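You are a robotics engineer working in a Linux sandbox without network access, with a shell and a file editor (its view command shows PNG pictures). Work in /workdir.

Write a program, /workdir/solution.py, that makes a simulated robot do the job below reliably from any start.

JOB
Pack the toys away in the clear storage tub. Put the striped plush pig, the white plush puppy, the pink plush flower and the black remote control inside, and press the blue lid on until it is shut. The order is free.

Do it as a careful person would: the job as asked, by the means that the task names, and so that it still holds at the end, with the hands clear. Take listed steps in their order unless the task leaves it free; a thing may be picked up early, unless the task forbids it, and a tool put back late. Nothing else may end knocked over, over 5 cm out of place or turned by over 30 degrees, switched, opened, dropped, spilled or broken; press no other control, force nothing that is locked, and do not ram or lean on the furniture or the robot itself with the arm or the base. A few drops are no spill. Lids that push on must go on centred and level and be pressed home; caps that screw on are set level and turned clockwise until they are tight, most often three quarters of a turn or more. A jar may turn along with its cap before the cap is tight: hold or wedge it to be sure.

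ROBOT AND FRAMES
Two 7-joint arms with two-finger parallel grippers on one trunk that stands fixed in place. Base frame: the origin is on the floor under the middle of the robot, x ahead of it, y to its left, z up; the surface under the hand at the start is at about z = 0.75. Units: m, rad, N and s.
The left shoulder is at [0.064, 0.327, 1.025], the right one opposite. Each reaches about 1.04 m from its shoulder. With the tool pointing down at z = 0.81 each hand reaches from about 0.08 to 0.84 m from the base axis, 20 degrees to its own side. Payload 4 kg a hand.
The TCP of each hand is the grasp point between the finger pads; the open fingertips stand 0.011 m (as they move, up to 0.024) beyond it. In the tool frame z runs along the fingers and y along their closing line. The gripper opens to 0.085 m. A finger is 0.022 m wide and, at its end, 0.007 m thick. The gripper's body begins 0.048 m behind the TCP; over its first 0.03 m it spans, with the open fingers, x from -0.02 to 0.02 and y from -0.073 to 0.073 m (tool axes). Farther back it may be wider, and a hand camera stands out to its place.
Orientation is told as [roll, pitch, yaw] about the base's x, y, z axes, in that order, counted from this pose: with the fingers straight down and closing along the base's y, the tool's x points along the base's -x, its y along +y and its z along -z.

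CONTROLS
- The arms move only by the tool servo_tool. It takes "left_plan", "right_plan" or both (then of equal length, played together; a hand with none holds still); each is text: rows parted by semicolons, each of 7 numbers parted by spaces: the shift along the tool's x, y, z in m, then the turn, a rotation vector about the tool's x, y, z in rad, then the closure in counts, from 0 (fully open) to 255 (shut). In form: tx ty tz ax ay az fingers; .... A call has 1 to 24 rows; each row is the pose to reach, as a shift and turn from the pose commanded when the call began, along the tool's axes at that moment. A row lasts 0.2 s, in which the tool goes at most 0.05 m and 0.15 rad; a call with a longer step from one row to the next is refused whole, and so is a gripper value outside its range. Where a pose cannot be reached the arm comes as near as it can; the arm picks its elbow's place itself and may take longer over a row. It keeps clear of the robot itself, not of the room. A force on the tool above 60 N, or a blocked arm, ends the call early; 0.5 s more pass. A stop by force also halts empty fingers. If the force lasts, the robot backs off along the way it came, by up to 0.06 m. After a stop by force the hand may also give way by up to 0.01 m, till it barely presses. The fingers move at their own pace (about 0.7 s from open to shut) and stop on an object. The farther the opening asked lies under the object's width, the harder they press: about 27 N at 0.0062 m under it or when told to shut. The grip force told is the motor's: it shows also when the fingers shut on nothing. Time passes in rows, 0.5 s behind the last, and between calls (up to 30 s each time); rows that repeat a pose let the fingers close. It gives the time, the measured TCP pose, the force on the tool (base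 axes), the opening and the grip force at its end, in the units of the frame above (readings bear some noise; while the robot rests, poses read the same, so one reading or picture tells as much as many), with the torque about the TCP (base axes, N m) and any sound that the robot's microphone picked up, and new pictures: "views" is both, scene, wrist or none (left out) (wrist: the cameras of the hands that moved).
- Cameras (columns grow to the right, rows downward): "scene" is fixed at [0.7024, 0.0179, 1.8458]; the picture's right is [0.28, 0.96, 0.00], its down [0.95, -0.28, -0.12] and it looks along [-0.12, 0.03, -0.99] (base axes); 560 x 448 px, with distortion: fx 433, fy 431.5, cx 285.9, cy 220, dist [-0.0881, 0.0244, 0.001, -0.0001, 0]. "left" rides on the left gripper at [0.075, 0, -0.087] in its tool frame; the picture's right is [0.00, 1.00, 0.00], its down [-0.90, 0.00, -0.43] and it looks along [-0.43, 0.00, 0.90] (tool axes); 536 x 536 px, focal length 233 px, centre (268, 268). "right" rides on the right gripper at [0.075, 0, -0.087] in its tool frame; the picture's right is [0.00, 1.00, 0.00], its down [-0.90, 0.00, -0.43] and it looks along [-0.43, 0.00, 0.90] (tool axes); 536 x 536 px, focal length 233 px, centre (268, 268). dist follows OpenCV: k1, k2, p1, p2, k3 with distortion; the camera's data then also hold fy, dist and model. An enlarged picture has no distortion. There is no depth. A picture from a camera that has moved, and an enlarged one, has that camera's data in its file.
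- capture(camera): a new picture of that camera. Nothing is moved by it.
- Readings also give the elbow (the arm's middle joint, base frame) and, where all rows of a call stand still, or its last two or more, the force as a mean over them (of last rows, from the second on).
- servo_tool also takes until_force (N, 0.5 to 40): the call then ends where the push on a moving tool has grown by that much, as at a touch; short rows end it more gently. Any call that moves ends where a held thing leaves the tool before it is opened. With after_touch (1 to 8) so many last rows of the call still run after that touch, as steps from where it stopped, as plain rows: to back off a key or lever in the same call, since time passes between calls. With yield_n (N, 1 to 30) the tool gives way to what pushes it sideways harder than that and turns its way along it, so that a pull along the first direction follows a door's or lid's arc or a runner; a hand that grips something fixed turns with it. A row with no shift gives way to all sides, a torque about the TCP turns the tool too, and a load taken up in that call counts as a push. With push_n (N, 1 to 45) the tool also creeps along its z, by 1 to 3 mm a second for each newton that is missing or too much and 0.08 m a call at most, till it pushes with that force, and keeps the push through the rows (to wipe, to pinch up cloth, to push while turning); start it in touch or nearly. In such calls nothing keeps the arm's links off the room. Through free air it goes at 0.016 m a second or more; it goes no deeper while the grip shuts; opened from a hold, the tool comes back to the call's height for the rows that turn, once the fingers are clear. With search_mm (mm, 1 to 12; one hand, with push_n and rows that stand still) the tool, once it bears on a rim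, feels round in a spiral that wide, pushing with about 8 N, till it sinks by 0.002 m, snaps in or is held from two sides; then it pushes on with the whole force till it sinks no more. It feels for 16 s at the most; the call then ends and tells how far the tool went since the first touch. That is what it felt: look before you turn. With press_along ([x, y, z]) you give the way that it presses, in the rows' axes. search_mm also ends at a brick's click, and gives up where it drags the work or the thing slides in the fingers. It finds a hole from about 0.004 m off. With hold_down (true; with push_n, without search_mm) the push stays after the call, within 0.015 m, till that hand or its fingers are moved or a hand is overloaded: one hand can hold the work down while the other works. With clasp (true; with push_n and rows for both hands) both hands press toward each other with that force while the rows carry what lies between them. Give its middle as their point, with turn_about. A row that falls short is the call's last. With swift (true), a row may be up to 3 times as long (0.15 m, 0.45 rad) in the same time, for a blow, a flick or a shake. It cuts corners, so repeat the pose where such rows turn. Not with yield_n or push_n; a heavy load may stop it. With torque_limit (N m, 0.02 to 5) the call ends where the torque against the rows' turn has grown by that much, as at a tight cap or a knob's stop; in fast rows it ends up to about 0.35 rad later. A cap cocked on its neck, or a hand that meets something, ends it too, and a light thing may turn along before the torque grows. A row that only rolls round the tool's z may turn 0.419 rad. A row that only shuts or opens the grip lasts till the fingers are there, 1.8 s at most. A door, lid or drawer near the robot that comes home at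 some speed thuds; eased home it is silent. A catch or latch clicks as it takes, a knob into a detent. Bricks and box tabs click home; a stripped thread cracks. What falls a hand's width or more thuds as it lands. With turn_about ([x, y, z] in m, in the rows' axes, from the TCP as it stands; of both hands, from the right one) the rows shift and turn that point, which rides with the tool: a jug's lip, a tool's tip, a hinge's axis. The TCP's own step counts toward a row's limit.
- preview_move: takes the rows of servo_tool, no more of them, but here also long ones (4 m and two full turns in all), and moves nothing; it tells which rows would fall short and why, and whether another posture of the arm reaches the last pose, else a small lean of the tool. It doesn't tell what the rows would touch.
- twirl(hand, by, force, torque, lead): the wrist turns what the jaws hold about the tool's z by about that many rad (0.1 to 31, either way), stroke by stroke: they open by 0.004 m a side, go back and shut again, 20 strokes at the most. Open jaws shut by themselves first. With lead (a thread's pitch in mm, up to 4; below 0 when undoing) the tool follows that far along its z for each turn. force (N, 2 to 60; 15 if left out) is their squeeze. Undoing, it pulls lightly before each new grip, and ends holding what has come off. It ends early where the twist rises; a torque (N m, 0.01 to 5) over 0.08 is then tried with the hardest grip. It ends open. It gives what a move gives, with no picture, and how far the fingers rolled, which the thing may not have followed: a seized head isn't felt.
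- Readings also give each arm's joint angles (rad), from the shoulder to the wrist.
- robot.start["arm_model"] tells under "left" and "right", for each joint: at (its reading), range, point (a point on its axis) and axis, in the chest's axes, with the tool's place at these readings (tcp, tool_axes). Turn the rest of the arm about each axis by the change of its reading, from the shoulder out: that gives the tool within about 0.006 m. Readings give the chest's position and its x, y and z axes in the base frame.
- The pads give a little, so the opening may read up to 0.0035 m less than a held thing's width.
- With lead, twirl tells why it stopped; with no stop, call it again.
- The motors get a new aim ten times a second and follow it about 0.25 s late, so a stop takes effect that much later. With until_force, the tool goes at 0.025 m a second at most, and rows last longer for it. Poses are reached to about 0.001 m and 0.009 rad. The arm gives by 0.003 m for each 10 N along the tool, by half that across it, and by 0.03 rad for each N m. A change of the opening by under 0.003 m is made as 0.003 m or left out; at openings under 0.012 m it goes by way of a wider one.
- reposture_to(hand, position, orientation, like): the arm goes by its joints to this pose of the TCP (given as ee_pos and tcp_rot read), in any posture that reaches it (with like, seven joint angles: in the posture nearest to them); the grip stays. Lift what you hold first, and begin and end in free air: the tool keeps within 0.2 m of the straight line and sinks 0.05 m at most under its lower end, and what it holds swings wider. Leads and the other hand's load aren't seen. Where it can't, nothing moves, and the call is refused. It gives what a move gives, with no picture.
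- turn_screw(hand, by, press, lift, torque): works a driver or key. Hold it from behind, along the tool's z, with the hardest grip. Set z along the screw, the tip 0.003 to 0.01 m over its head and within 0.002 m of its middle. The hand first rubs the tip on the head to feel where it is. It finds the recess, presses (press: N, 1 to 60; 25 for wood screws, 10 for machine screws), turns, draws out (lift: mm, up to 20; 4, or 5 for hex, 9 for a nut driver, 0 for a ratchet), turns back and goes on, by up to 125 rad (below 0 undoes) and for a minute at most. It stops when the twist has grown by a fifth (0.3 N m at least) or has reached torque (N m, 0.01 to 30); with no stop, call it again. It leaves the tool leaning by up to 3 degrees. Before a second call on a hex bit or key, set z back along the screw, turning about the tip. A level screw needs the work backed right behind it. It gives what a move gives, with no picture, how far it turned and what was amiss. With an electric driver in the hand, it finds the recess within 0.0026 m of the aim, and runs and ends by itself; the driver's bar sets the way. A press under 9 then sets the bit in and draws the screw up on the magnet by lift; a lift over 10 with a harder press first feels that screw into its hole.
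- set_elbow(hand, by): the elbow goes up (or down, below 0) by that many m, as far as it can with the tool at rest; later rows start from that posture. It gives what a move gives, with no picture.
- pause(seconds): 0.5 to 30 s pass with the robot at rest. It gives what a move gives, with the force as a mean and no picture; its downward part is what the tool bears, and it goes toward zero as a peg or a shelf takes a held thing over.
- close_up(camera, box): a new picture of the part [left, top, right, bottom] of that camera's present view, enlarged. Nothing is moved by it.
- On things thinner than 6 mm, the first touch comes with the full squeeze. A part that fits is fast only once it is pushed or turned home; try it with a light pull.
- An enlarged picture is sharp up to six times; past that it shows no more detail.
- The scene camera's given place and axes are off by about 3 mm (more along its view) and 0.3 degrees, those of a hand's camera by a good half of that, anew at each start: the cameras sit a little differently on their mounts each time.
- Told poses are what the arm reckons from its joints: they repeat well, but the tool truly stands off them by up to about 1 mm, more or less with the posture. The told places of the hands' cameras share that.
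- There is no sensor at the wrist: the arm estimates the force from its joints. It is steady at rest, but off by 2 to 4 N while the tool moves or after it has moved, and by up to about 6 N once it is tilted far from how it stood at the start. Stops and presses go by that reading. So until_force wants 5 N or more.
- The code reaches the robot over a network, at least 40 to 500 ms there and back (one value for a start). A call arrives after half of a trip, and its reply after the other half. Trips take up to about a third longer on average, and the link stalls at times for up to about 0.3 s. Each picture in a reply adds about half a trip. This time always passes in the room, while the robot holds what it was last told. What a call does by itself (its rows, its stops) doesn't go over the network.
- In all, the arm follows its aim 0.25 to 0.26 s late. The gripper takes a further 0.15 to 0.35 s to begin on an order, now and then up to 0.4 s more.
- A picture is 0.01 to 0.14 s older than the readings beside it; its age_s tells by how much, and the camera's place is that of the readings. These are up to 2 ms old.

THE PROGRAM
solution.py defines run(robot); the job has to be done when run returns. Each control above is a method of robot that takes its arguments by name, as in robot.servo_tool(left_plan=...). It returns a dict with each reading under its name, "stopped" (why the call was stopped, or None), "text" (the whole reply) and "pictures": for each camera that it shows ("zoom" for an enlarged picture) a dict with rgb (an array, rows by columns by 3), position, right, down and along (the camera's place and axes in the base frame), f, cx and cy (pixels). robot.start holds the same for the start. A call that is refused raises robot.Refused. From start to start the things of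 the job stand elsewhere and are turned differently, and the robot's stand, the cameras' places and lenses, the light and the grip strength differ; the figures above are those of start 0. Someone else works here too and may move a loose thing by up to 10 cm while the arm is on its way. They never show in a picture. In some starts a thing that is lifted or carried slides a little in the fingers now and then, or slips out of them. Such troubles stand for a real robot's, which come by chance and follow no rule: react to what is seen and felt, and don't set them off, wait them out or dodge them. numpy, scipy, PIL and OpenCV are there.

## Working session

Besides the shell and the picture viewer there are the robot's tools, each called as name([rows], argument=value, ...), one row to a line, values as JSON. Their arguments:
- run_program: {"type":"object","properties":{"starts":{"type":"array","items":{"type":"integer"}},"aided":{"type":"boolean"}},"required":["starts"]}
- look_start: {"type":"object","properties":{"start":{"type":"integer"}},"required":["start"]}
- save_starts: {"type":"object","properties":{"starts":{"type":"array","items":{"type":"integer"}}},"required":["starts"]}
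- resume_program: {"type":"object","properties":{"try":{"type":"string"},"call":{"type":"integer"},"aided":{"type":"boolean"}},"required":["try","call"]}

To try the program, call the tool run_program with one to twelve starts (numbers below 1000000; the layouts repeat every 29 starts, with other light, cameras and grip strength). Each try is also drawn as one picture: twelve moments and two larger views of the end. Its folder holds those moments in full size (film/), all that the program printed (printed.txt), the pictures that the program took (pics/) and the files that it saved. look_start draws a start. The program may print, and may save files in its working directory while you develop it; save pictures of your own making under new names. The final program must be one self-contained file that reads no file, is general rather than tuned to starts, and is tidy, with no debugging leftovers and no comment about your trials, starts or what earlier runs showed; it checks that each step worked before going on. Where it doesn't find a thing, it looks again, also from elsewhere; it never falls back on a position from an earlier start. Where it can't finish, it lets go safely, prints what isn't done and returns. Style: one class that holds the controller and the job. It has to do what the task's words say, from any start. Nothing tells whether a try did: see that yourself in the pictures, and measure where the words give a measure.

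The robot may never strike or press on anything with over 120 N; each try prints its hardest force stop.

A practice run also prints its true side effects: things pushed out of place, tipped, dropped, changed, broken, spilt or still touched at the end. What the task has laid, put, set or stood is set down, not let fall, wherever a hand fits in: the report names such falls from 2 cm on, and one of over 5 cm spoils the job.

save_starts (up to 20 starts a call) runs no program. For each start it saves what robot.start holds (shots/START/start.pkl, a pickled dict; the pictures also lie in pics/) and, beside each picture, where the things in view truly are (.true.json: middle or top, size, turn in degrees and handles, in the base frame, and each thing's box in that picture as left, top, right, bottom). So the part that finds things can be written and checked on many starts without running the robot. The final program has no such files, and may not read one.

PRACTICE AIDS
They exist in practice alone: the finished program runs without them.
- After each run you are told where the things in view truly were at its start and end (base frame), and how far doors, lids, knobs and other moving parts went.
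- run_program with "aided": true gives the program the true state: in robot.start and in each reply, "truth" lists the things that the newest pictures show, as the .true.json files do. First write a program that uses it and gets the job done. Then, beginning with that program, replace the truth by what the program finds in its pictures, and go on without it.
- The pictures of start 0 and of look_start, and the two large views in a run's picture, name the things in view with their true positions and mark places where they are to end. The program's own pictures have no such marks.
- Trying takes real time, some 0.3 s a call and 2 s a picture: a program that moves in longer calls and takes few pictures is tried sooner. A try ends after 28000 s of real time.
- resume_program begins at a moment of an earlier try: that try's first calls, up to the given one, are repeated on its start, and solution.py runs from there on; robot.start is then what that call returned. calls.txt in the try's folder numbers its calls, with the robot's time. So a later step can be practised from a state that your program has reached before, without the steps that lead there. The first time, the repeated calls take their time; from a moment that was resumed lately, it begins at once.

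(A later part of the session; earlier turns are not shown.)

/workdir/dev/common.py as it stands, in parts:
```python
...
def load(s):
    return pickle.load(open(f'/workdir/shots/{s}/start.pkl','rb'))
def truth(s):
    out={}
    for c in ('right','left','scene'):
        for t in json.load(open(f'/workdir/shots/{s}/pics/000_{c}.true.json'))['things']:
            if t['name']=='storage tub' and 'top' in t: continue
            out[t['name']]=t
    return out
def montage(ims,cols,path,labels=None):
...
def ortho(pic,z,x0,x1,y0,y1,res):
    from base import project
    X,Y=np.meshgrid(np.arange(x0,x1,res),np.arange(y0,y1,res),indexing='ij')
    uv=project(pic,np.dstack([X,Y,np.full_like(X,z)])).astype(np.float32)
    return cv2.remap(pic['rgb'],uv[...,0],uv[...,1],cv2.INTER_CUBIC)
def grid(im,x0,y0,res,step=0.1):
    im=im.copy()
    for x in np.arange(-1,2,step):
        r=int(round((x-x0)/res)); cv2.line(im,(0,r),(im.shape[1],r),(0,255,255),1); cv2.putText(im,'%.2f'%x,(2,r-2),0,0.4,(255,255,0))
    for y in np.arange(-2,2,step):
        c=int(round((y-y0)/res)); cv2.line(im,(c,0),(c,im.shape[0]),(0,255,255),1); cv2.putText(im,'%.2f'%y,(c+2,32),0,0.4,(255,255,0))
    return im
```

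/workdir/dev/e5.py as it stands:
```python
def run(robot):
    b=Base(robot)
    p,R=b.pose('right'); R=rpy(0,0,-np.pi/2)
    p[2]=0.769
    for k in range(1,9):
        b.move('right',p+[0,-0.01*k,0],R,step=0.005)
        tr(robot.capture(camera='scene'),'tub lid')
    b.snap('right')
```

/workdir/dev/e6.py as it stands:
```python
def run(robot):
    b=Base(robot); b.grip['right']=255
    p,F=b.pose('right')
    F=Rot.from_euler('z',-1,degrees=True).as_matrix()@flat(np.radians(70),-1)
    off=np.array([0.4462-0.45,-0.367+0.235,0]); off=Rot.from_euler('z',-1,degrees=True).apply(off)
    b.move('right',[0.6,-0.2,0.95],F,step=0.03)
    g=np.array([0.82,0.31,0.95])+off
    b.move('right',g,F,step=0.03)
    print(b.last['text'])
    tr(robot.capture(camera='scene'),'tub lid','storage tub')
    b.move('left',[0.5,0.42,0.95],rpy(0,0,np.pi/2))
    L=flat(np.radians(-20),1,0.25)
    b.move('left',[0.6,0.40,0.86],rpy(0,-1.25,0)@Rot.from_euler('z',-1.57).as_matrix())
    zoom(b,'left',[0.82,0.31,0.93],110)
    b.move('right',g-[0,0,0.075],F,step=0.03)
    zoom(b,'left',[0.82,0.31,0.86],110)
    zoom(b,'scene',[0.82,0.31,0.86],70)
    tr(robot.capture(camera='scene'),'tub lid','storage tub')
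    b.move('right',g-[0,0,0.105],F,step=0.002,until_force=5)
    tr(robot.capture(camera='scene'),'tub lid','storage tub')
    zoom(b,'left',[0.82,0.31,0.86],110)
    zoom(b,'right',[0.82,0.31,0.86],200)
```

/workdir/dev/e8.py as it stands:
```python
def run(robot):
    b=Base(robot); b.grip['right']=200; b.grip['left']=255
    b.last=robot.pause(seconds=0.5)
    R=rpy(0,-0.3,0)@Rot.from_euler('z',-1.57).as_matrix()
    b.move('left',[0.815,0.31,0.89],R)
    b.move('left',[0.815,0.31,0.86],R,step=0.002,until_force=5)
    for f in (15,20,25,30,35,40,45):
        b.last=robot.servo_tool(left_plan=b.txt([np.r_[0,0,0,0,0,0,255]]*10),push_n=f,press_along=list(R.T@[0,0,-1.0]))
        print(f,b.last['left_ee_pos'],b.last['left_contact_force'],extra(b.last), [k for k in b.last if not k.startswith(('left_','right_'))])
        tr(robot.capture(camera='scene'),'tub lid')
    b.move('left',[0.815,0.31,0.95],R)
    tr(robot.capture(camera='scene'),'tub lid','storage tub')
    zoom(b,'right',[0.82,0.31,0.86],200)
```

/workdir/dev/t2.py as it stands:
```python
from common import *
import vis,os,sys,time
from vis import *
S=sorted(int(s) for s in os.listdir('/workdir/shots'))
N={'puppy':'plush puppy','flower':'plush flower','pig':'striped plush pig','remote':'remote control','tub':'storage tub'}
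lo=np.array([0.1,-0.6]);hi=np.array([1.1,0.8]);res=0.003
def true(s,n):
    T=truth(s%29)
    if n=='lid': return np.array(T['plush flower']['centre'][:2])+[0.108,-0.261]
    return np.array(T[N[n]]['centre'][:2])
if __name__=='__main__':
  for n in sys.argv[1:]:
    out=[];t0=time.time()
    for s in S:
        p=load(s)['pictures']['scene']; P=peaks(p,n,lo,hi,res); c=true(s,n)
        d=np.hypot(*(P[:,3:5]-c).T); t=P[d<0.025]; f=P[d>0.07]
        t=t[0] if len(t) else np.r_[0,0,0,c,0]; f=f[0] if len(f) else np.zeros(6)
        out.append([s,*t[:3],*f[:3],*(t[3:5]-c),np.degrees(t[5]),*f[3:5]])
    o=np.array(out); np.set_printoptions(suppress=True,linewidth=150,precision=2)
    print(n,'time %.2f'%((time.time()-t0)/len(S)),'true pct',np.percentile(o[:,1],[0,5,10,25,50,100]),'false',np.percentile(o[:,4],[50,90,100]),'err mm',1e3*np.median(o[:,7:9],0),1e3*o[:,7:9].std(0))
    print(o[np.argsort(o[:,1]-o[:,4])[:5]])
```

```bash
cd /workdir/dev; cat > t5.py <<'E'
from t1 import *
from t2 import *
import collections
print(collections.Counter((truth(s)['plush flower']['centre'][2],tuple(np.round(load(s)['chest position'],2))) for s in S if 'plush flower' in truth(s)))
print(collections.Counter((tuple(np.round(load(s)['left_joint angles'],0)),tuple(np.round(load(s)['right_joint angles'],0))) for s in S))
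ims=[]
for z in(0.86,0.90):
  for s in (44,41,60):
    ims.append(grid(ortho(load(s)['pictures']['scene'],z,0.0,0.35,-0.5,0.5,0.0016),0,-0.5,0.0016,0.05))
montage(ims,3,'/workdir/v/a.png')
E
python t5.py; grep -n "flat\|repost" e6.py e7.py e8.py e5.py e4.py | cut -c1-200 | head -30
```

```text
Counter({(0.768, (np.float64(-0.0), np.float64(0.0), np.float64(1.02))): 80})
Counter({((np.float64(-1.0), np.float64(0.0), np.float64(-1.0), np.float64(1.0), np.float64(0.0), np.float64(2.0), np.float64(3.0)), (np.float64(1.0), np.float64(0.0), np.float64(-0.0), np.float64(1.0), np.float64(0.0), np.float64(2.0), np.float64(3.0))): 3, ((np.float64(-0.0), np.float64(0.0), np.float64(-1.0), np.float64(1.0), np.float64(0.0), np.float64(2.0), np.float64(3.0)), (np.float64(0.0), np.float64(0.0), np.float64(-1.0), np.float64(1.0), np.float64(0.0), np.float64(1.0), np.float64(2.0))): 3, ((np.float64(0.0), np.float64(0.0), np.float64(-0.0), np.float64(1.0), np.float64(0.0), np.float64(2.0), np.float64(3.0)), (np.float64(0.0), np.float64(0.0), np.float64(-1.0), np.float64(1.0), np.float64(0.0), np.float64(2.0), np.float64(3.0))): 3, ((np.float64(-0.0), np.float64(0.0), np.float64(-0.0), np.float64(1.0), np.float64(0.0), np.float64(2.0), np.float64(3.0)), (np.float64(0.0), np.float64(0.0), np.float64(-0.0), np.float64(1.0), np.float64(0.0), np.float64(2.0), np.float64(2.0))): 2, ((np.float64(-0.0), np.float64(0.0), np.float64(-1.0), np.float64(1.0), np.float64(0.0), np.float64(2.0), np.float64(3.0)), (np.float64(1.0), np.float64(0.0), np.float64(0.0), np.float64(1.0), np.float64(0.0), np.float64(2.0), np.float64(2.0))): 2, ((np.float64(1.0), np.float64(0.0), np.float64(2.0), np.float64(1.0), np.float64(-0.0), np.float64(2.0), np.float64(-3.0)), (np.float64(1.0), np.float64(0.0), np.float64(-0.0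), np.float64(1.0), np.float64(0.0), np.float64(2.0), np.float64(2.0))): 2, ((np.float64(-1.0), np.float64(0.0), np.float64(-1.0), np.float64(1.0), np.float64(0.0), np.float64(2.0), np.float64(3.0)), (np.float64(-0.0), np.float64(0.0), np.float64(-1.0), np.float64(1.0), np.float64(0.0), np.float64(2.0), np.float64(3.0))): 2, ((np.float64(-0.0), np.float64(0.0), np.float64(-1.0), np.float64(1.0), np.float64(0.0), np.float64(2.0), np.float64(3.0)), (np.float64(-0.0), np.float64(0.0), np.float64(-1.0), np.float64(1.0), np.float64(0.0), np.float64(2.0), np.float64(3.0))): 2, ((np.float64(2.0), np.float64(-1.0), np.float64(1.0), np.float64(2.0), np.float64(1.0), np.float64(2.0), np.float64(2.0)), (np.float64(1.0), np.float64(0.0), np.float64(-0.0), np.float64(1.0), np.float64(0.0), np.float64(2.0), np.float64(2.0))): 2, ((np.float64(2.0), np.float64(-1.0), np.float64(1.0), np.float64(1.0), np.float64(1.0), np.float64(2.0), np.float64(2.0)), (np.float64(1.0), np.float64(0.0), np.float64(0.0), np.float64(1.0), np.float64(-0.0), np.float64(2.0), np.float64(2.0))): 2, ((np.float64(1.0), np.float64(0.0), np.float64(1.0), np.float64(1.0), np.float64(-0.0), np.float64(2.0), np.float64(-3.0)), (np.float64(0.0), np.float64(0.0), np.float64(-0.0), np.float64(1.0), np.float64(0.0), np.float64(2.0), np.float64(2.0))): 2, ((np.float64(-0.0), np.float64(0.0), np.float64(-1.0), np.float64(1.0), np.float64(0.0), np.float64(1.0), np.float64(3.0)), (np.float64(0.0), np.float64(0.0), np.float64(-0.0), np.float64(1.0), np.float64(0.0), np.float64(2.0), np.float64(2.0))): 2, ((np.float64(-0.0), np.float64(0.0), np.float64(-0.0), np.float64(2.0), np.float64(0.0), np.float64(2.0), np.float64(3.0)), (np.float64(1.0), np.float64(0.0), np.float64(0.0), np.float64(1.0), np.float64(-0.0), np.float64(2.0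), np.float64(2.0))): 2, ((np.float64(2.0), np.float64(-1.0), np.float64(1.0), np.float64(2.0), np.float64(1.0), np.float64(2.0), np.float64(2.0)), (np.float64(0.0), np.float64(0.0), np.float64(-0.0), np.float64(1.0), np.float64(0.0), np.float64(1.0), np.float64(2.0))): 2, ((np.float64(2.0), np.float64(-1.0), np.float64(1.0), np.float64(2.0), np.float64(1.0), np.float64(2.0), np.float64(2.0)), (np.float64(0.0), np.float64(0.0), np.float64(-0.0), np.float64(1.0), np.float64(0.0), np.float64(1.0), np.float64(3.0))): 1, ((np.float64(-1.0), np.float64(0.0), np.float64(-1.0), np.float64(1.0), np.float64(0.0), np.float64(1.0), np.float64(3.0)), (np.float64(0.0), np.float64(0.0), np.float64(-1.0), np.float64(1.0), np.float64(0.0), np.float64(1.0), np.float64(2.0))): 1, ((np.float64(0.0), np.float64(0.0), np.float64(-0.0), np.float64(2.0), np.float64(0.0), np.float64(2.0), np.float64(3.0)), (np.float64(-0.0), np.float64(0.0), np.float64(-1.0), np.float64(1.0), np.float64(0.0), np.float64(2.0), np.float64(3.0))): 1, ((np.float64(-1.0), np.float64(0.0), np.float64(-1.0), np.float64(1.0), np.float64(0.0), np.float64(2.0), np.float64(2.0)), (np.float64(1.0), np.float64(0.0), np.float64(-0.0), np.float64(1.0), np.float64(0.0), np.float64(2.0), np.float64(2.0))): 1, ((np.float64(0.0), np.float64(0.0), np.float64(-0.0), np.float64(1.0), np.float64(0.0), np.float64(2.0), np.float64(3.0)), (np.float64(1.0), np.float64(0.0), np.float64(-0.0), np.float64(1.0), np.float64(0.0), np.float64(1.0), np.float64(2.0))): 1, ((np.float64(2.0), np.float64(-1.0), np.float64(1.0), np.float64(2.0), np.float64(1.0), np.float64(2.0), np.float64(2.0)), (np.float64(1.0), np.float64(0.0), np.float64(0.0), np.float64(1.0), np.float64(-0.0), np.float64(1.0), np.float64(2.0))): 1, ((np.float64(2.0), np.float64(-0.0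), np.float64(1.0), np.float64(2.0), np.float64(0.0), np.float64(2.0), np.float64(3.0)), (np.float64(0.0), np.float64(0.0), np.float64(-0.0), np.float64(1.0), np.float64(0.0), np.float64(2.0), np.float64(2.0))): 1, ((np.float64(-0.0), np.float64(0.0), np.float64(-1.0), np.float64(1.0), np.float64(0.0), np.float64(1.0), np.float64(3.0)), (np.float64(1.0), np.float64(0.0), np.float64(-0.0), np.float64(1.0), np.float64(0.0), np.float64(2.0), np.float64(3.0))): 1, ((np.float64(-1.0), np.float64(0.0), np.float64(-1.0), np.float64(1.0), np.float64(0.0), np.float64(2.0), np.float64(3.0)), (np.float64(1.0), np.float64(0.0), np.float64(-0.0), np.float64(1.0), np.float64(0.0), np.float64(2.0), np.float64(2.0))): 1, ((np.float64(-1.0), np.float64(0.0), np.float64(-1.0), np.float64(1.0), np.float64(0.0), np.float64(1.0), np.float64(3.0)), (np.float64(1.0), np.float64(0.0), np.float64(-0.0), np.float64(1.0), np.float64(0.0), np.float64(2.0), np.float64(2.0))): 1, ((np.float64(-0.0), np.float64(0.0), np.float64(-0.0), np.float64(1.0), np.float64(0.0), np.float64(2.0), np.float64(3.0)), (np.float64(0.0), np.float64(0.0), np.float64(-1.0), np.float64(1.0), np.float64(0.0), np.float64(1.0), np.float64(2.0))): 1, ((np.float64(-1.0), np.float64(0.0), np.float64(-1.0), np.float64(2.0), np.float64(0.0), np.float64(2.0), np.float64(3.0)), (np.float64(0.0), np.float64(0.0), np.float64(-0.0), np.float64(1.0), np.float64(0.0), np.float64(1.0), np.float64(2.0))): 1, ((np.float64(1.0), np.float64(0.0), np.float64(2.0), np.float64(1.0), np.float64(-0.0), np.float64(2.0), np.float64(-3.0)), (np.float64(1.0), np.float64(0.0), np.float64(-0.0), np.float64(1.0), np.float64(0.0), np.float64(1.0), np.float64(2.0))): 1, ((np.float64(-1.0), np.float64(0.0), np.float64(-1.0), np.float64(2.0), np.float64(0.0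), np.float64(2.0), np.float64(3.0)), (np.float64(0.0), np.float64(0.0), np.float64(-1.0), np.float64(1.0), np.float64(0.0), np.float64(2.0), np.float64(2.0))): 1, ((np.float64(2.0), np.float64(-0.0), np.float64(1.0), np.float64(2.0), np.float64(0.0), np.float64(2.0), np.float64(3.0)), (np.float64(1.0), np.float64(0.0), np.float64(0.0), np.float64(1.0), np.float64(-0.0), np.float64(2.0), np.float64(2.0))): 1, ((np.float64(2.0), np.float64(-0.0), np.float64(1.0), np.float64(2.0), np.float64(0.0), np.float64(2.0), np.float64(2.0)), (np.float64(1.0), np.float64(0.0), np.float64(-0.0), np.float64(1.0), np.float64(0.0), np.float64(2.0), np.float64(2.0))): 1, ((np.float64(-1.0), np.float64(0.0), np.float64(-1.0), np.float64(1.0), np.float64(0.0), np.float64(2.0), np.float64(3.0)), (np.float64(0.0), np.float64(0.0), np.float64(-0.0), np.float64(1.0), np.float64(0.0), np.float64(2.0), np.float64(2.0))): 1, ((np.float64(2.0), np.float64(-0.0), np.float64(2.0), np.float64(1.0), np.float64(0.0), np.float64(2.0), np.float64(3.0)), (np.float64(1.0), np.float64(0.0), np.float64(-0.0), np.float64(1.0), np.float64(0.0), np.float64(2.0), np.float64(2.0))): 1, ((np.float64(1.0), np.float64(0.0), np.float64(1.0), np.float64(1.0), np.float64(-0.0), np.float64(2.0), np.float64(-3.0)), (np.float64(1.0), np.float64(0.0), np.float64(-0.0), np.float64(1.0), np.float64(0.0), np.float64(2.0), np.float64(2.0))): 1, ((np.float64(-0.0), np.float64(0.0), np.float64(-0.0), np.float64(2.0), np.float64(0.0), np.float64(1.0), np.float64(3.0)), (np.float64(0.0), np.float64(0.0), np.float64(-0.0), np.float64(1.0), np.float64(0.0), np.float64(2.0), np.float64(3.0))): 1, ((np.float64(1.0), np.float64(0.0), np.float64(2.0), np.float64(1.0), np.float64(-0.0), np.float64(2.0), np.float64(-3.0)), (np.float64(0.0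), np.float64(0.0), np.float64(-0.0), np.float64(1.0), np.float64(0.0), np.float64(2.0), np.float64(3.0))): 1, ((np.float64(2.0), np.float64(-1.0), np.float64(1.0), np.float64(1.0), np.float64(1.0), np.float64(2.0), np.float64(2.0)), (np.float64(1.0), np.float64(0.0), np.float64(0.0), np.float64(1.0), np.float64(0.0), np.float64(2.0), np.float64(3.0))): 1, ((np.float64(-1.0), np.float64(1.0), np.float64(-2.0), np.float64(1.0), np.float64(1.0), np.float64(2.0), np.float64(2.0)), (np.float64(1.0), np.float64(0.0), np.float64(-0.0), np.float64(1.0), np.float64(0.0), np.float64(1.0), np.float64(2.0))): 1, ((np.float64(-1.0), np.float64(0.0), np.float64(-2.0), np.float64(2.0), np.float64(0.0), np.float64(2.0), np.float64(2.0)), (np.float64(1.0), np.float64(0.0), np.float64(0.0), np.float64(1.0), np.float64(-0.0), np.float64(2.0), np.float64(2.0))): 1, ((np.float64(1.0), np.float64(-0.0), np.float64(1.0), np.float64(2.0), np.float64(0.0), np.float64(2.0), np.float64(3.0)), (np.float64(0.0), np.float64(0.0), np.float64(-0.0), np.float64(1.0), np.float64(0.0), np.float64(2.0), np.float64(2.0))): 1, ((np.float64(1.0), np.float64(0.0), np.float64(2.0), np.float64(2.0), np.float64(-0.0), np.float64(2.0), np.float64(-3.0)), (np.float64(0.0), np.float64(0.0), np.float64(-0.0), np.float64(1.0), np.float64(0.0), np.float64(2.0), np.float64(2.0))): 1, ((np.float64(-0.0), np.float64(0.0), np.float64(-0.0), np.float64(2.0), np.float64(0.0), np.float64(2.0), np.float64(3.0)), (np.float64(0.0), np.float64(0.0), np.float64(-1.0), np.float64(1.0), np.float64(0.0), np.float64(2.0), np.float64(2.0))): 1, ((np.float64(2.0), np.float64(-0.0), np.float64(2.0), np.float64(2.0), np.float64(0.0), np.float64(2.0), np.float64(3.0)), (np.float64(0.0), np.float64(0.0), np.float64(-0.0), np.float64(1.0),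 np.float64(0.0), np.float64(2.0), np.float64(2.0))): 1, ((np.float64(-0.0), np.float64(0.0), np.float64(-1.0), np.float64(1.0), np.float64(0.0), np.float64(2.0), np.float64(3.0)), (np.float64(-0.0), np.float64(0.0), np.float64(-1.0), np.float64(1.0), np.float64(0.0), np.float64(2.0), np.float64(2.0))): 1, ((np.float64(-1.0), np.float64(1.0), np.float64(-2.0), np.float64(1.0), np.float64(1.0), np.float64(2.0), np.float64(2.0)), (np.float64(0.0), np.float64(0.0), np.float64(-0.0), np.float64(1.0), np.float64(0.0), np.float64(1.0), np.float64(2.0))): 1, ((np.float64(-1.0), np.float64(0.0), np.float64(-1.0), np.float64(1.0), np.float64(0.0), np.float64(2.0), np.float64(3.0)), (np.float64(1.0), np.float64(0.0), np.float64(-0.0), np.float64(1.0), np.float64(0.0), np.float64(1.0), np.float64(2.0))): 1, ((np.float64(2.0), np.float64(-1.0), np.float64(1.0), np.float64(2.0), np.float64(1.0), np.float64(2.0), np.float64(2.0)), (np.float64(0.0), np.float64(0.0), np.float64(-1.0), np.float64(1.0), np.float64(0.0), np.float64(1.0), np.float64(2.0))): 1, ((np.float64(0.0), np.float64(0.0), np.float64(0.0), np.float64(1.0), np.float64(-0.0), np.float64(1.0), np.float64(-3.0)), (np.float64(1.0), np.float64(0.0), np.float64(-0.0), np.float64(2.0), np.float64(0.0), np.float64(1.0), np.float64(2.0))): 1, ((np.float64(2.0), np.float64(-1.0), np.float64(1.0), np.float64(2.0), np.float64(1.0), np.float64(2.0), np.float64(3.0)), (np.float64(0.0), np.float64(0.0), np.float64(-0.0), np.float64(1.0), np.float64(0.0), np.float64(2.0), np.float64(2.0))): 1, ((np.float64(-0.0), np.float64(0.0), np.float64(-0.0), np.float64(2.0), np.float64(0.0), np.float64(1.0), np.float64(3.0)), (np.float64(1.0), np.float64(0.0), np.float64(-0.0), np.float64(1.0), np.float64(0.0), np.float64(2.0), np.float64(3.0))):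 1, ((np.float64(-0.0), np.float64(0.0), np.float64(-0.0), np.float64(1.0), np.float64(0.0), np.float64(1.0), np.float64(3.0)), (np.float64(0.0), np.float64(0.0), np.float64(-0.0), np.float64(1.0), np.float64(0.0), np.float64(2.0), np.float64(2.0))): 1, ((np.float64(0.0), np.float64(0.0), np.float64(-0.0), np.float64(1.0), np.float64(0.0), np.float64(2.0), np.float64(3.0)), (np.float64(1.0), np.float64(0.0), np.float64(-0.0), np.float64(1.0), np.float64(0.0), np.float64(2.0), np.float64(2.0))): 1, ((np.float64(2.0), np.float64(-1.0), np.float64(1.0), np.float64(1.0), np.float64(1.0), np.float64(2.0), np.float64(3.0)), (np.float64(1.0), np.float64(0.0), np.float64(0.0), np.float64(1.0), np.float64(0.0), np.float64(2.0), np.float64(2.0))): 1, ((np.float64(2.0), np.float64(-1.0), np.float64(1.0), np.float64(2.0), np.float64(1.0), np.float64(2.0), np.float64(3.0)), (np.float64(0.0), np.float64(0.0), np.float64(-0.0), np.float64(1.0), np.float64(0.0), np.float64(1.0), np.float64(2.0))): 1, ((np.float64(0.0), np.float64(0.0), np.float64(0.0), np.float64(1.0), np.float64(-0.0), np.float64(1.0), np.float64(-3.0)), (np.float64(1.0), np.float64(0.0), np.float64(-0.0), np.float64(1.0), np.float64(0.0), np.float64(2.0), np.float64(2.0))): 1, ((np.float64(-1.0), np.float64(1.0), np.float64(-1.0), np.float64(2.0), np.float64(1.0), np.float64(2.0), np.float64(3.0)), (np.float64(0.0), np.float64(0.0), np.float64(-1.0), np.float64(1.0), np.float64(0.0), np.float64(2.0), np.float64(2.0))): 1, ((np.float64(-1.0), np.float64(0.0), np.float64(-1.0), np.float64(1.0), np.float64(0.0), np.float64(2.0), np.float64(3.0)), (np.float64(0.0), np.float64(0.0), np.float64(-0.0), np.float64(1.0), np.float64(0.0), np.float64(1.0), np.float64(2.0))): 1, ((np.float64(-1.0), np.float64(0.0), np.float64(-1.0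), np.float64(2.0), np.float64(0.0), np.float64(2.0), np.float64(3.0)), (np.float64(1.0), np.float64(0.0), np.float64(0.0), np.float64(1.0), np.float64(0.0), np.float64(2.0), np.float64(2.0))): 1, ((np.float64(0.0), np.float64(0.0), np.float64(-0.0), np.float64(1.0), np.float64(0.0), np.float64(2.0), np.float64(3.0)), (np.float64(0.0), np.float64(0.0), np.float64(-0.0), np.float64(1.0), np.float64(0.0), np.float64(1.0), np.float64(2.0))): 1, ((np.float64(-1.0), np.float64(0.0), np.float64(-1.0), np.float64(2.0), np.float64(0.0), np.float64(1.0), np.float64(3.0)), (np.float64(0.0), np.float64(0.0), np.float64(-0.0), np.float64(1.0), np.float64(0.0), np.float64(2.0), np.float64(3.0))): 1, ((np.float64(-0.0), np.float64(0.0), np.float64(-1.0), np.float64(2.0), np.float64(0.0), np.float64(1.0), np.float64(3.0)), (np.float64(0.0), np.float64(0.0), np.float64(-0.0), np.float64(1.0), np.float64(0.0), np.float64(2.0), np.float64(2.0))): 1, ((np.float64(2.0), np.float64(-1.0), np.float64(1.0), np.float64(1.0), np.float64(1.0), np.float64(2.0), np.float64(2.0)), (np.float64(0.0), np.float64(0.0), np.float64(-0.0), np.float64(1.0), np.float64(0.0), np.float64(1.0), np.float64(3.0))): 1, ((np.float64(1.0), np.float64(0.0), np.float64(1.0), np.float64(2.0), np.float64(-0.0), np.float64(1.0), np.float64(-3.0)), (np.float64(0.0), np.float64(0.0), np.float64(-0.0), np.float64(1.0), np.float64(0.0), np.float64(2.0), np.float64(2.0))): 1, ((np.float64(-0.0), np.float64(0.0), np.float64(-1.0), np.float64(2.0), np.float64(0.0), np.float64(1.0), np.float64(3.0)), (np.float64(0.0), np.float64(0.0), np.float64(-0.0), np.float64(1.0), np.float64(0.0), np.float64(1.0), np.float64(2.0))): 1})
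e6.py:4:    F=Rot.from_euler('z',-1,degrees=True).as_matrix()@flat(np.radians(70),-1)
e6.py:12:    L=flat(np.radians(-20),1,0.25)
e4.py:8:    repost(b,'left',[0.4,0.4,1.1],rpy(0,0,np.pi/2))
e4.py:10:    repost(b,'right',[0.6,-0.31,1.0],R)
```

View /workdir/v/a.png

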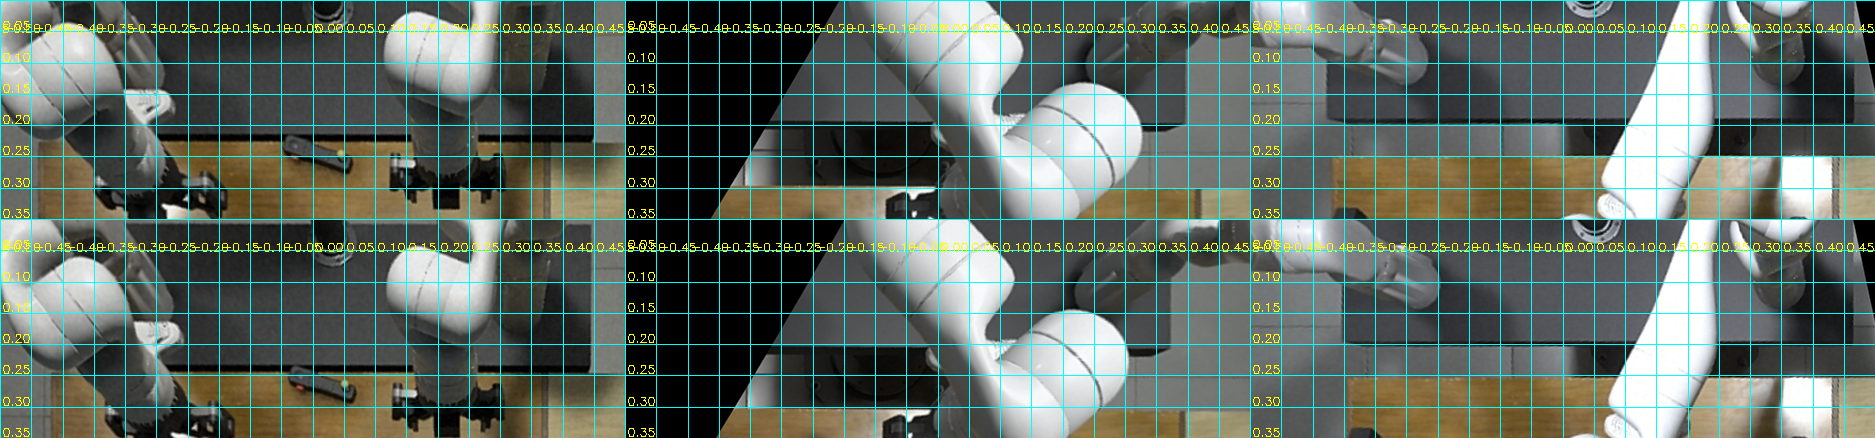

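```bash
cd /workdir; ls; ls dev runs; cat dev/base.py; cat dev/m.py
```

```text
dev
pics
runs
shots
solution.py
start0
v
dev:
base.py
common.py
e1.py
e10.py
e11.py
e12.py
e2.py
e3.py
e4.py
e5.py
e6.py
e7.py
e8.py
e9.py
m.py
mk.sh
mkr.sh
mont.py
t0.py
t1.py
t2.py
t3.py
t4.py
t5.py
vis.py

runs:
002_start0
003_start0
004_start0
005_start0
006_start0
007_start0
008_start0
009_start0
010_start0
011_start0
012_start0
013_start0
014_start0
015_start0
016_start0
017_start0
018_start0
019_start0
020_start2
021_start2
022_start2
import numpy as np, cv2, pickle
from scipy.spatial.transform import Rotation as Rot
DOWN = np.diag([-1.0, 1.0, -1.0])
def rpy(r=0,p=0,y=0): return Rot.from_euler('xyz',[r,p,y]).as_matrix() @ DOWN
def frame(z, y):
    z=np.array(z,float); z/=np.linalg.norm(z); y=np.array(y,float); y-=z*(y@z); y/=np.linalg.norm(y)
    return np.column_stack([np.cross(y,z),y,z])
class Base:
    def __init__(s, robot):
        s.robot=robot; s.last=robot.start; s.grip={'left':0,'right':0}; s.n=0
    def pose(s,h):
        return np.array(s.last[h+'_ee_pos'],float), rpy(*s.last[h+'_tcp_rot'])
    def rows(s,h,p,R,step=0.045,turn=0.14,grip=None,n=None):
        p0,R0=s.pose(h)
        d=R0.T@(np.array(p)-p0); a=Rot.from_matrix(R0.T@R).as_rotvec()
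        n=n or max(1,int(np.ceil(max(np.linalg.norm(d)/step,np.linalg.norm(a)/turn))))
        g=s.grip[h] if grip is None else grip
        return [np.r_[d*k/n,a*k/n,g] for k in range(1,n+1)]
    def txt(s,rows): return '; '.join(' '.join(f'{v:.5f}' for v in r[:6])+f' {int(r[6])}' for r in rows)
    def move(s,h,p,R=None,step=0.045,grip=None,**kw):
        if R is None: R=s.pose(h)[1]
        if grip is not None: s.grip[h]=grip
        for _ in range(6):
            rows=s.rows(h,p,R,step)
            s.last=s.robot.servo_tool(**{h+'_plan':s.txt(rows[:24])},**kw)
            if len(rows)<=24 or s.last['stopped']: break
        q,Q=s.pose(h)
        print(h,'to',np.round(p,4),'at',q,'ang err %.3f'%Rot.from_matrix(Q.T@R).magnitude(),'F',s.last[h+'_contact_force'],'w',s.last[h+'_gripper_width'],'t',s.last['time'],[l[:90] for l in extra(s.last)])
        return s.last
    def close(s,h,g):
        s.grip[h]=g
        s.last=s.robot.servo_tool(**{h+'_plan':s.txt([np.r_[np.zeros(6),g]]*2)})
        print(h,'grip',g,'w',s.last[h+'_gripper_width'],s.last[h+'_finger_force'],'F',s.last[h+'_contact_force'])
    def snap(s,c,box=None):
        r=s.robot.capture(camera=c) if box is None else s.robot.close_up(camera=c,box=list(map(int,box)))
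        return list(r['pictures'].values())[0]
def project(pic,P):
    P=np.asarray(P,float)-pic['position']
    z=P@pic['along']; x=P@pic['right']/z; y=P@pic['down']/z
    if pic.get('dist') is not None:
        k1,k2,p1,p2,k3=pic['dist']; r=x*x+y*y; g=1+k1*r+k2*r*r+k3*r**3
        x,y=x*g+2*p1*x*y+p2*(r+2*x*x),y*g+p1*(r+2*y*y)+2*p2*x*y
    return np.stack([pic['cx']+pic['f']*x,pic['cy']+pic.get('fy',pic['f'])*y],-1)
def ray(pic,uv):
    uv=np.asarray(uv,float)
    x=(uv[...,0]-pic['cx'])/pic['f']; y=(uv[...,1]-pic['cy'])/pic.get('fy',pic['f'])
    if pic.get('dist') is not None:
        k1,k2,p1,p2,k3=pic['dist']; x0,y0=x,y
        for _ in range(8):
            r=x*x+y*y; g=1+k1*r+k2*r*r+k3*r**3
            x,y=(x0-2*p1*x*y-p2*(r+2*x*x))/g,(y0-p1*(r+2*y*y)-2*p2*x*y)/g
    return x[...,None]*pic['right']+y[...,None]*pic['down']+pic['along']
def onplane(pic,uv,z):
    d=ray(pic,uv); return pic['position']+d*((z-pic['position'][2])/d[...,2])[...,None]
class Arm:
    def __init__(s, start, h):
        m=start['arm_model'][h]
        C=np.array(start['chest axes']).T; o=np.array(start['chest position'])
        s.at=np.array(m['at']); s.lim=np.array(m['range'])
        s.pt=np.array(m['point'])@C.T+o; s.ax=np.array(m['axis'])@C.T; s.ax/=np.linalg.norm(s.ax,axis=1)[:,None]
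        s.tcp=C@np.array(m['tcp'])+o; s.R=Rot.from_matrix(C@np.array(m['tool_axes']).T).as_matrix()
        s.K=np.array([[[0,-z,y],[z,0,-x],[-y,x,0]] for x,y,z in s.ax]); s.K2=s.K@s.K
    def fk(s,q):
        d=q-s.at
        Rs=np.eye(3)+np.sin(d)[:,None,None]*s.K+(1-np.cos(d))[:,None,None]*s.K2
        R=np.eye(3); t=np.zeros(3); P=[];A=[]
        for i in range(7):
            p=R@s.pt[i]+t; P.append(p); A.append(R@s.ax[i])
            R=R@Rs[i]; t=p-R@s.pt[i]
        return R@s.tcp+t,R@s.R,np.array(P),np.array(A)
    def ik(s,p,R,q,margin=0.08,n=60,rest=None):
        q=np.array(q,float); lo,hi=s.lim[:,0]+margin,s.lim[:,1]-margin
        for i in range(n):
            t,Q,P,A=s.fk(q)
            e=np.r_[p-t,0.3*cv2.Rodrigues(R@Q.T)[0].ravel()]
            err=np.linalg.norm(e)
            if err<2e-4 and (rest is None or i>15): break
            J=np.vstack([np.cross(A,t-P).T,0.3*A.T])
            Jp=J.T@np.linalg.inv(J@J.T+4e-4*np.eye(6))
            dq=Jp@e
            if rest is not None and i<=12: dq+=(np.eye(7)-Jp@J)@(0.3*(rest-q))
            q=np.clip(q+dq*min(1,0.4/np.abs(dq).max()),lo,hi)
        return q,err
def euler(R): return [float(v) for v in Rot.from_matrix(R@DOWN.T).as_euler('xyz')]
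def nominal(arm,p,R):
    az=np.arctan2(p[1]-arm.pt[0][1],p[0]-arm.pt[0][0])*arm.ax[0][2]
    best=None
    for q7 in (-2,0,2):
        q0=np.array([az,0.6,0,1.2,0,1.3,q7])
        q,e=arm.ik(np.array(p,float),R,q0,rest=None)
        c=e*1000+abs(q[2])+abs(q[4])
        if best is None or c<best[0]: best=(c,q,e)
    return best[1:]
def repost(b,h,p,R):
    q,e=nominal(Arm(b.robot.start,h),p,R)
    b.last=b.robot.reposture_to(hand=h,position=[float(v) for v in p],orientation=euler(R),like=[float(v) for v in q])
    print('repost',h,np.round(q,2),e,b.last[h+'_joint angles'],b.last[h+'_ee_pos'],b.last['time'],b.last['stopped'])
def solutions(arm,p,R,n=24,seed=0):
    rng=np.random.default_rng(seed); out=[]
    az=np.arctan2(p[1]-arm.pt[0][1],p[0]-arm.pt[0][0])*arm.ax[0][2]
    for i in range(n):
        q0=np.array([az+rng.normal()*0.5,0.9,rng.normal()*0.4,1.3,rng.uniform(-2.5,2.5),rng.uniform(-1.5,1.5),rng.uniform(-2.5,2.5)])
        q,e=arm.ik(np.array(p,float),R,q0)
        if e<1e-3: out.append(q)
    return out
def flat(az,up=1,pitch=0):
    return frame([np.cos(az)*np.cos(pitch),np.sin(az)*np.cos(pitch),-np.sin(pitch)],[0,0,up])
def tr(r,*names):
    for t in r.get('truth',[]):
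        if any(t['name']==n for n in names) and 'centre' in t: print('   TRUE',{k:v for k,v in t.items() if k not in('size',)})
def repost2(b,h,p,R,q0):
    q,e=Arm(b.robot.start,h).ik(np.array(p,float),R,np.array(q0,float))
    b.last=b.robot.reposture_to(hand=h,position=[float(v) for v in p],orientation=euler(R),like=[float(v) for v in q])
    print('repost',h,np.round(q,2),e,b.last[h+'_joint angles'],b.last[h+'_ee_pos'],b.last['time'],b.last['stopped'])
def zoom(b,cam,c,half):
    p=b.snap(cam)
    h,w=p['rgb'].shape[:2]; u=np.clip(project(p,c),half,[w-half,h-half]); return b.snap(cam,[u[0]-half,u[1]-half,u[0]+half,u[1]+half])

def extra(r): return [l for l in r['text'].split('\n') if not l.startswith(('left_','right_','chest','time','left joints','right joints','truth'))]
def cnt(w): return int(np.interp(w,[0,0.018,0.028,0.0417,0.0651,0.0792,0.085],[255,200,170,130,60,20,0]))
def tool(h,t=0,r=0):
    return Rot.from_euler('ZXY',[h,r,-t]).as_matrix()@np.diag([1.,-1,-1])
def wrap(a,per=2*np.pi): return (a+per/2)%per-per/2
def tipdrop(R,w):
    e=0.0238-0.0128*(w/0.085)**2.5
    return max(-(R@[x,y,e])[2] for x in(-.011,.011) for y in(-w/2-.007,w/2+.007))
def T(r,name):
    for t in r['truth']:
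        if t['name']==name and 'centre' in t: return t
def post(arm,p,R):
    az=np.arctan2(p[1]-arm.pt[0][1],p[0]-arm.pt[0][0]); rel=wrap(np.arctan2(R[1,0],R[0,0])-az)
    q0=np.array([az*arm.ax[0][2],0.6,0,1.2,0,1.2,rel*arm.ax[0][2]])
    return arm.ik(np.array(p,float),R,q0)
class B2(Base):
    def __init__(s,robot):
        super().__init__(robot)
        import os
        st=robot.start if 'arm_model' in robot.start else pickle.load(open('/workdir/shots/%d/start.pkl'%START,'rb'))
        s.arm={h:Arm(st,h) for h in('left','right')}
    def swing(s,h,p,R):
        q,e=post(s.arm[h],p,R)
        s.last=s.robot.reposture_to(hand=h,position=[float(v) for v in p],orientation=euler(R),like=[float(v) for v in q])
        print('swing',h,np.round(q,2),'%.4f'%e,s.last[h+'_joint angles'],s.last[h+'_ee_pos'],s.last['time'],extra(s.last))
    def look(s,c,half=70):
        p=s.sc; h,w=p['rgb'].shape[:2]; u=np.clip(project(p,c),half,[w-half,h-half])
        r=s.robot.close_up(camera='scene',box=[int(v) for v in(u[0]-half,u[1]-half,u[0]+half,u[1]+half)])
        for t in r['truth']:
            if t['name'] in('drive stick','light button'): print('    ',t['name'],t['now'],t['centre'])
            elif 'centre' in t: print('    ',t['name'],t['centre'],t.get('top_z'),t.get('yaw'),t.get('tilt'),t.get('foot_top_z'))
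        return r
    def pick(s,c,h,t,r=0,w0=0.085,w=0.015,full=True):
        R=tool(h,t,r); g=np.r_[c[:2],0.75+0.003+tipdrop(R,w0)]
        s.swing('left',g+[0,0,0.15]-np.r_[R[:2,2]*0.05,0],R)
        s.move('left',g-R[:,2]*0.06,R,grip=cnt(w0))
        s.move('left',g,R,step=0.015)
        rows=[];k=cnt(w0);up=0
        for ww in (0.072,0.055,w):
            if ww>=w0 or ww<w: continue
            up=tipdrop(R,ww)-tipdrop(R,w0); d=R.T@[0,0,up]
            rows.append(np.r_[d,0,0,0,k]); k=cnt(ww) if ww>w or not full else 255; rows.append(np.r_[d,0,0,0,k])
        s.last=s.robot.servo_tool(left_plan=s.txt(rows)); s.grip['left']=k
        print('closed',s.last['left_gripper_width'],s.last['left_finger_force'],s.last['left_contact_force'],s.last['left_ee_pos'],s.last['time'])
        z=s.pose('left')[0][2]
        s.move('left',g+[0,0,0.2]-np.r_[R[:2,2]*0.08,0],R,step=0.03)
        s.snap('left')
        return z-0.75
    def put(s,c,z,h,t,r,g1,force=5):
        R=tool(h,t,r); g=np.r_[c[:2],z]
        s.swing('left',np.r_[g[:2]-R[:2,2]*0.05,0.97],R)
        s.move('left',np.r_[g[:2],0.90],R)
        s.move('left',g,R,step=0.012,until_force=force)
        s.snap('left')
        s.close('left',g1)
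        p=s.pose('left')[0]
        s.move('left',p-R[:,2]*0.05,R,step=0.015)
        s.move('left',np.r_[g[:2]-R[:2,2]*0.15,0.98],R,step=0.03)
```

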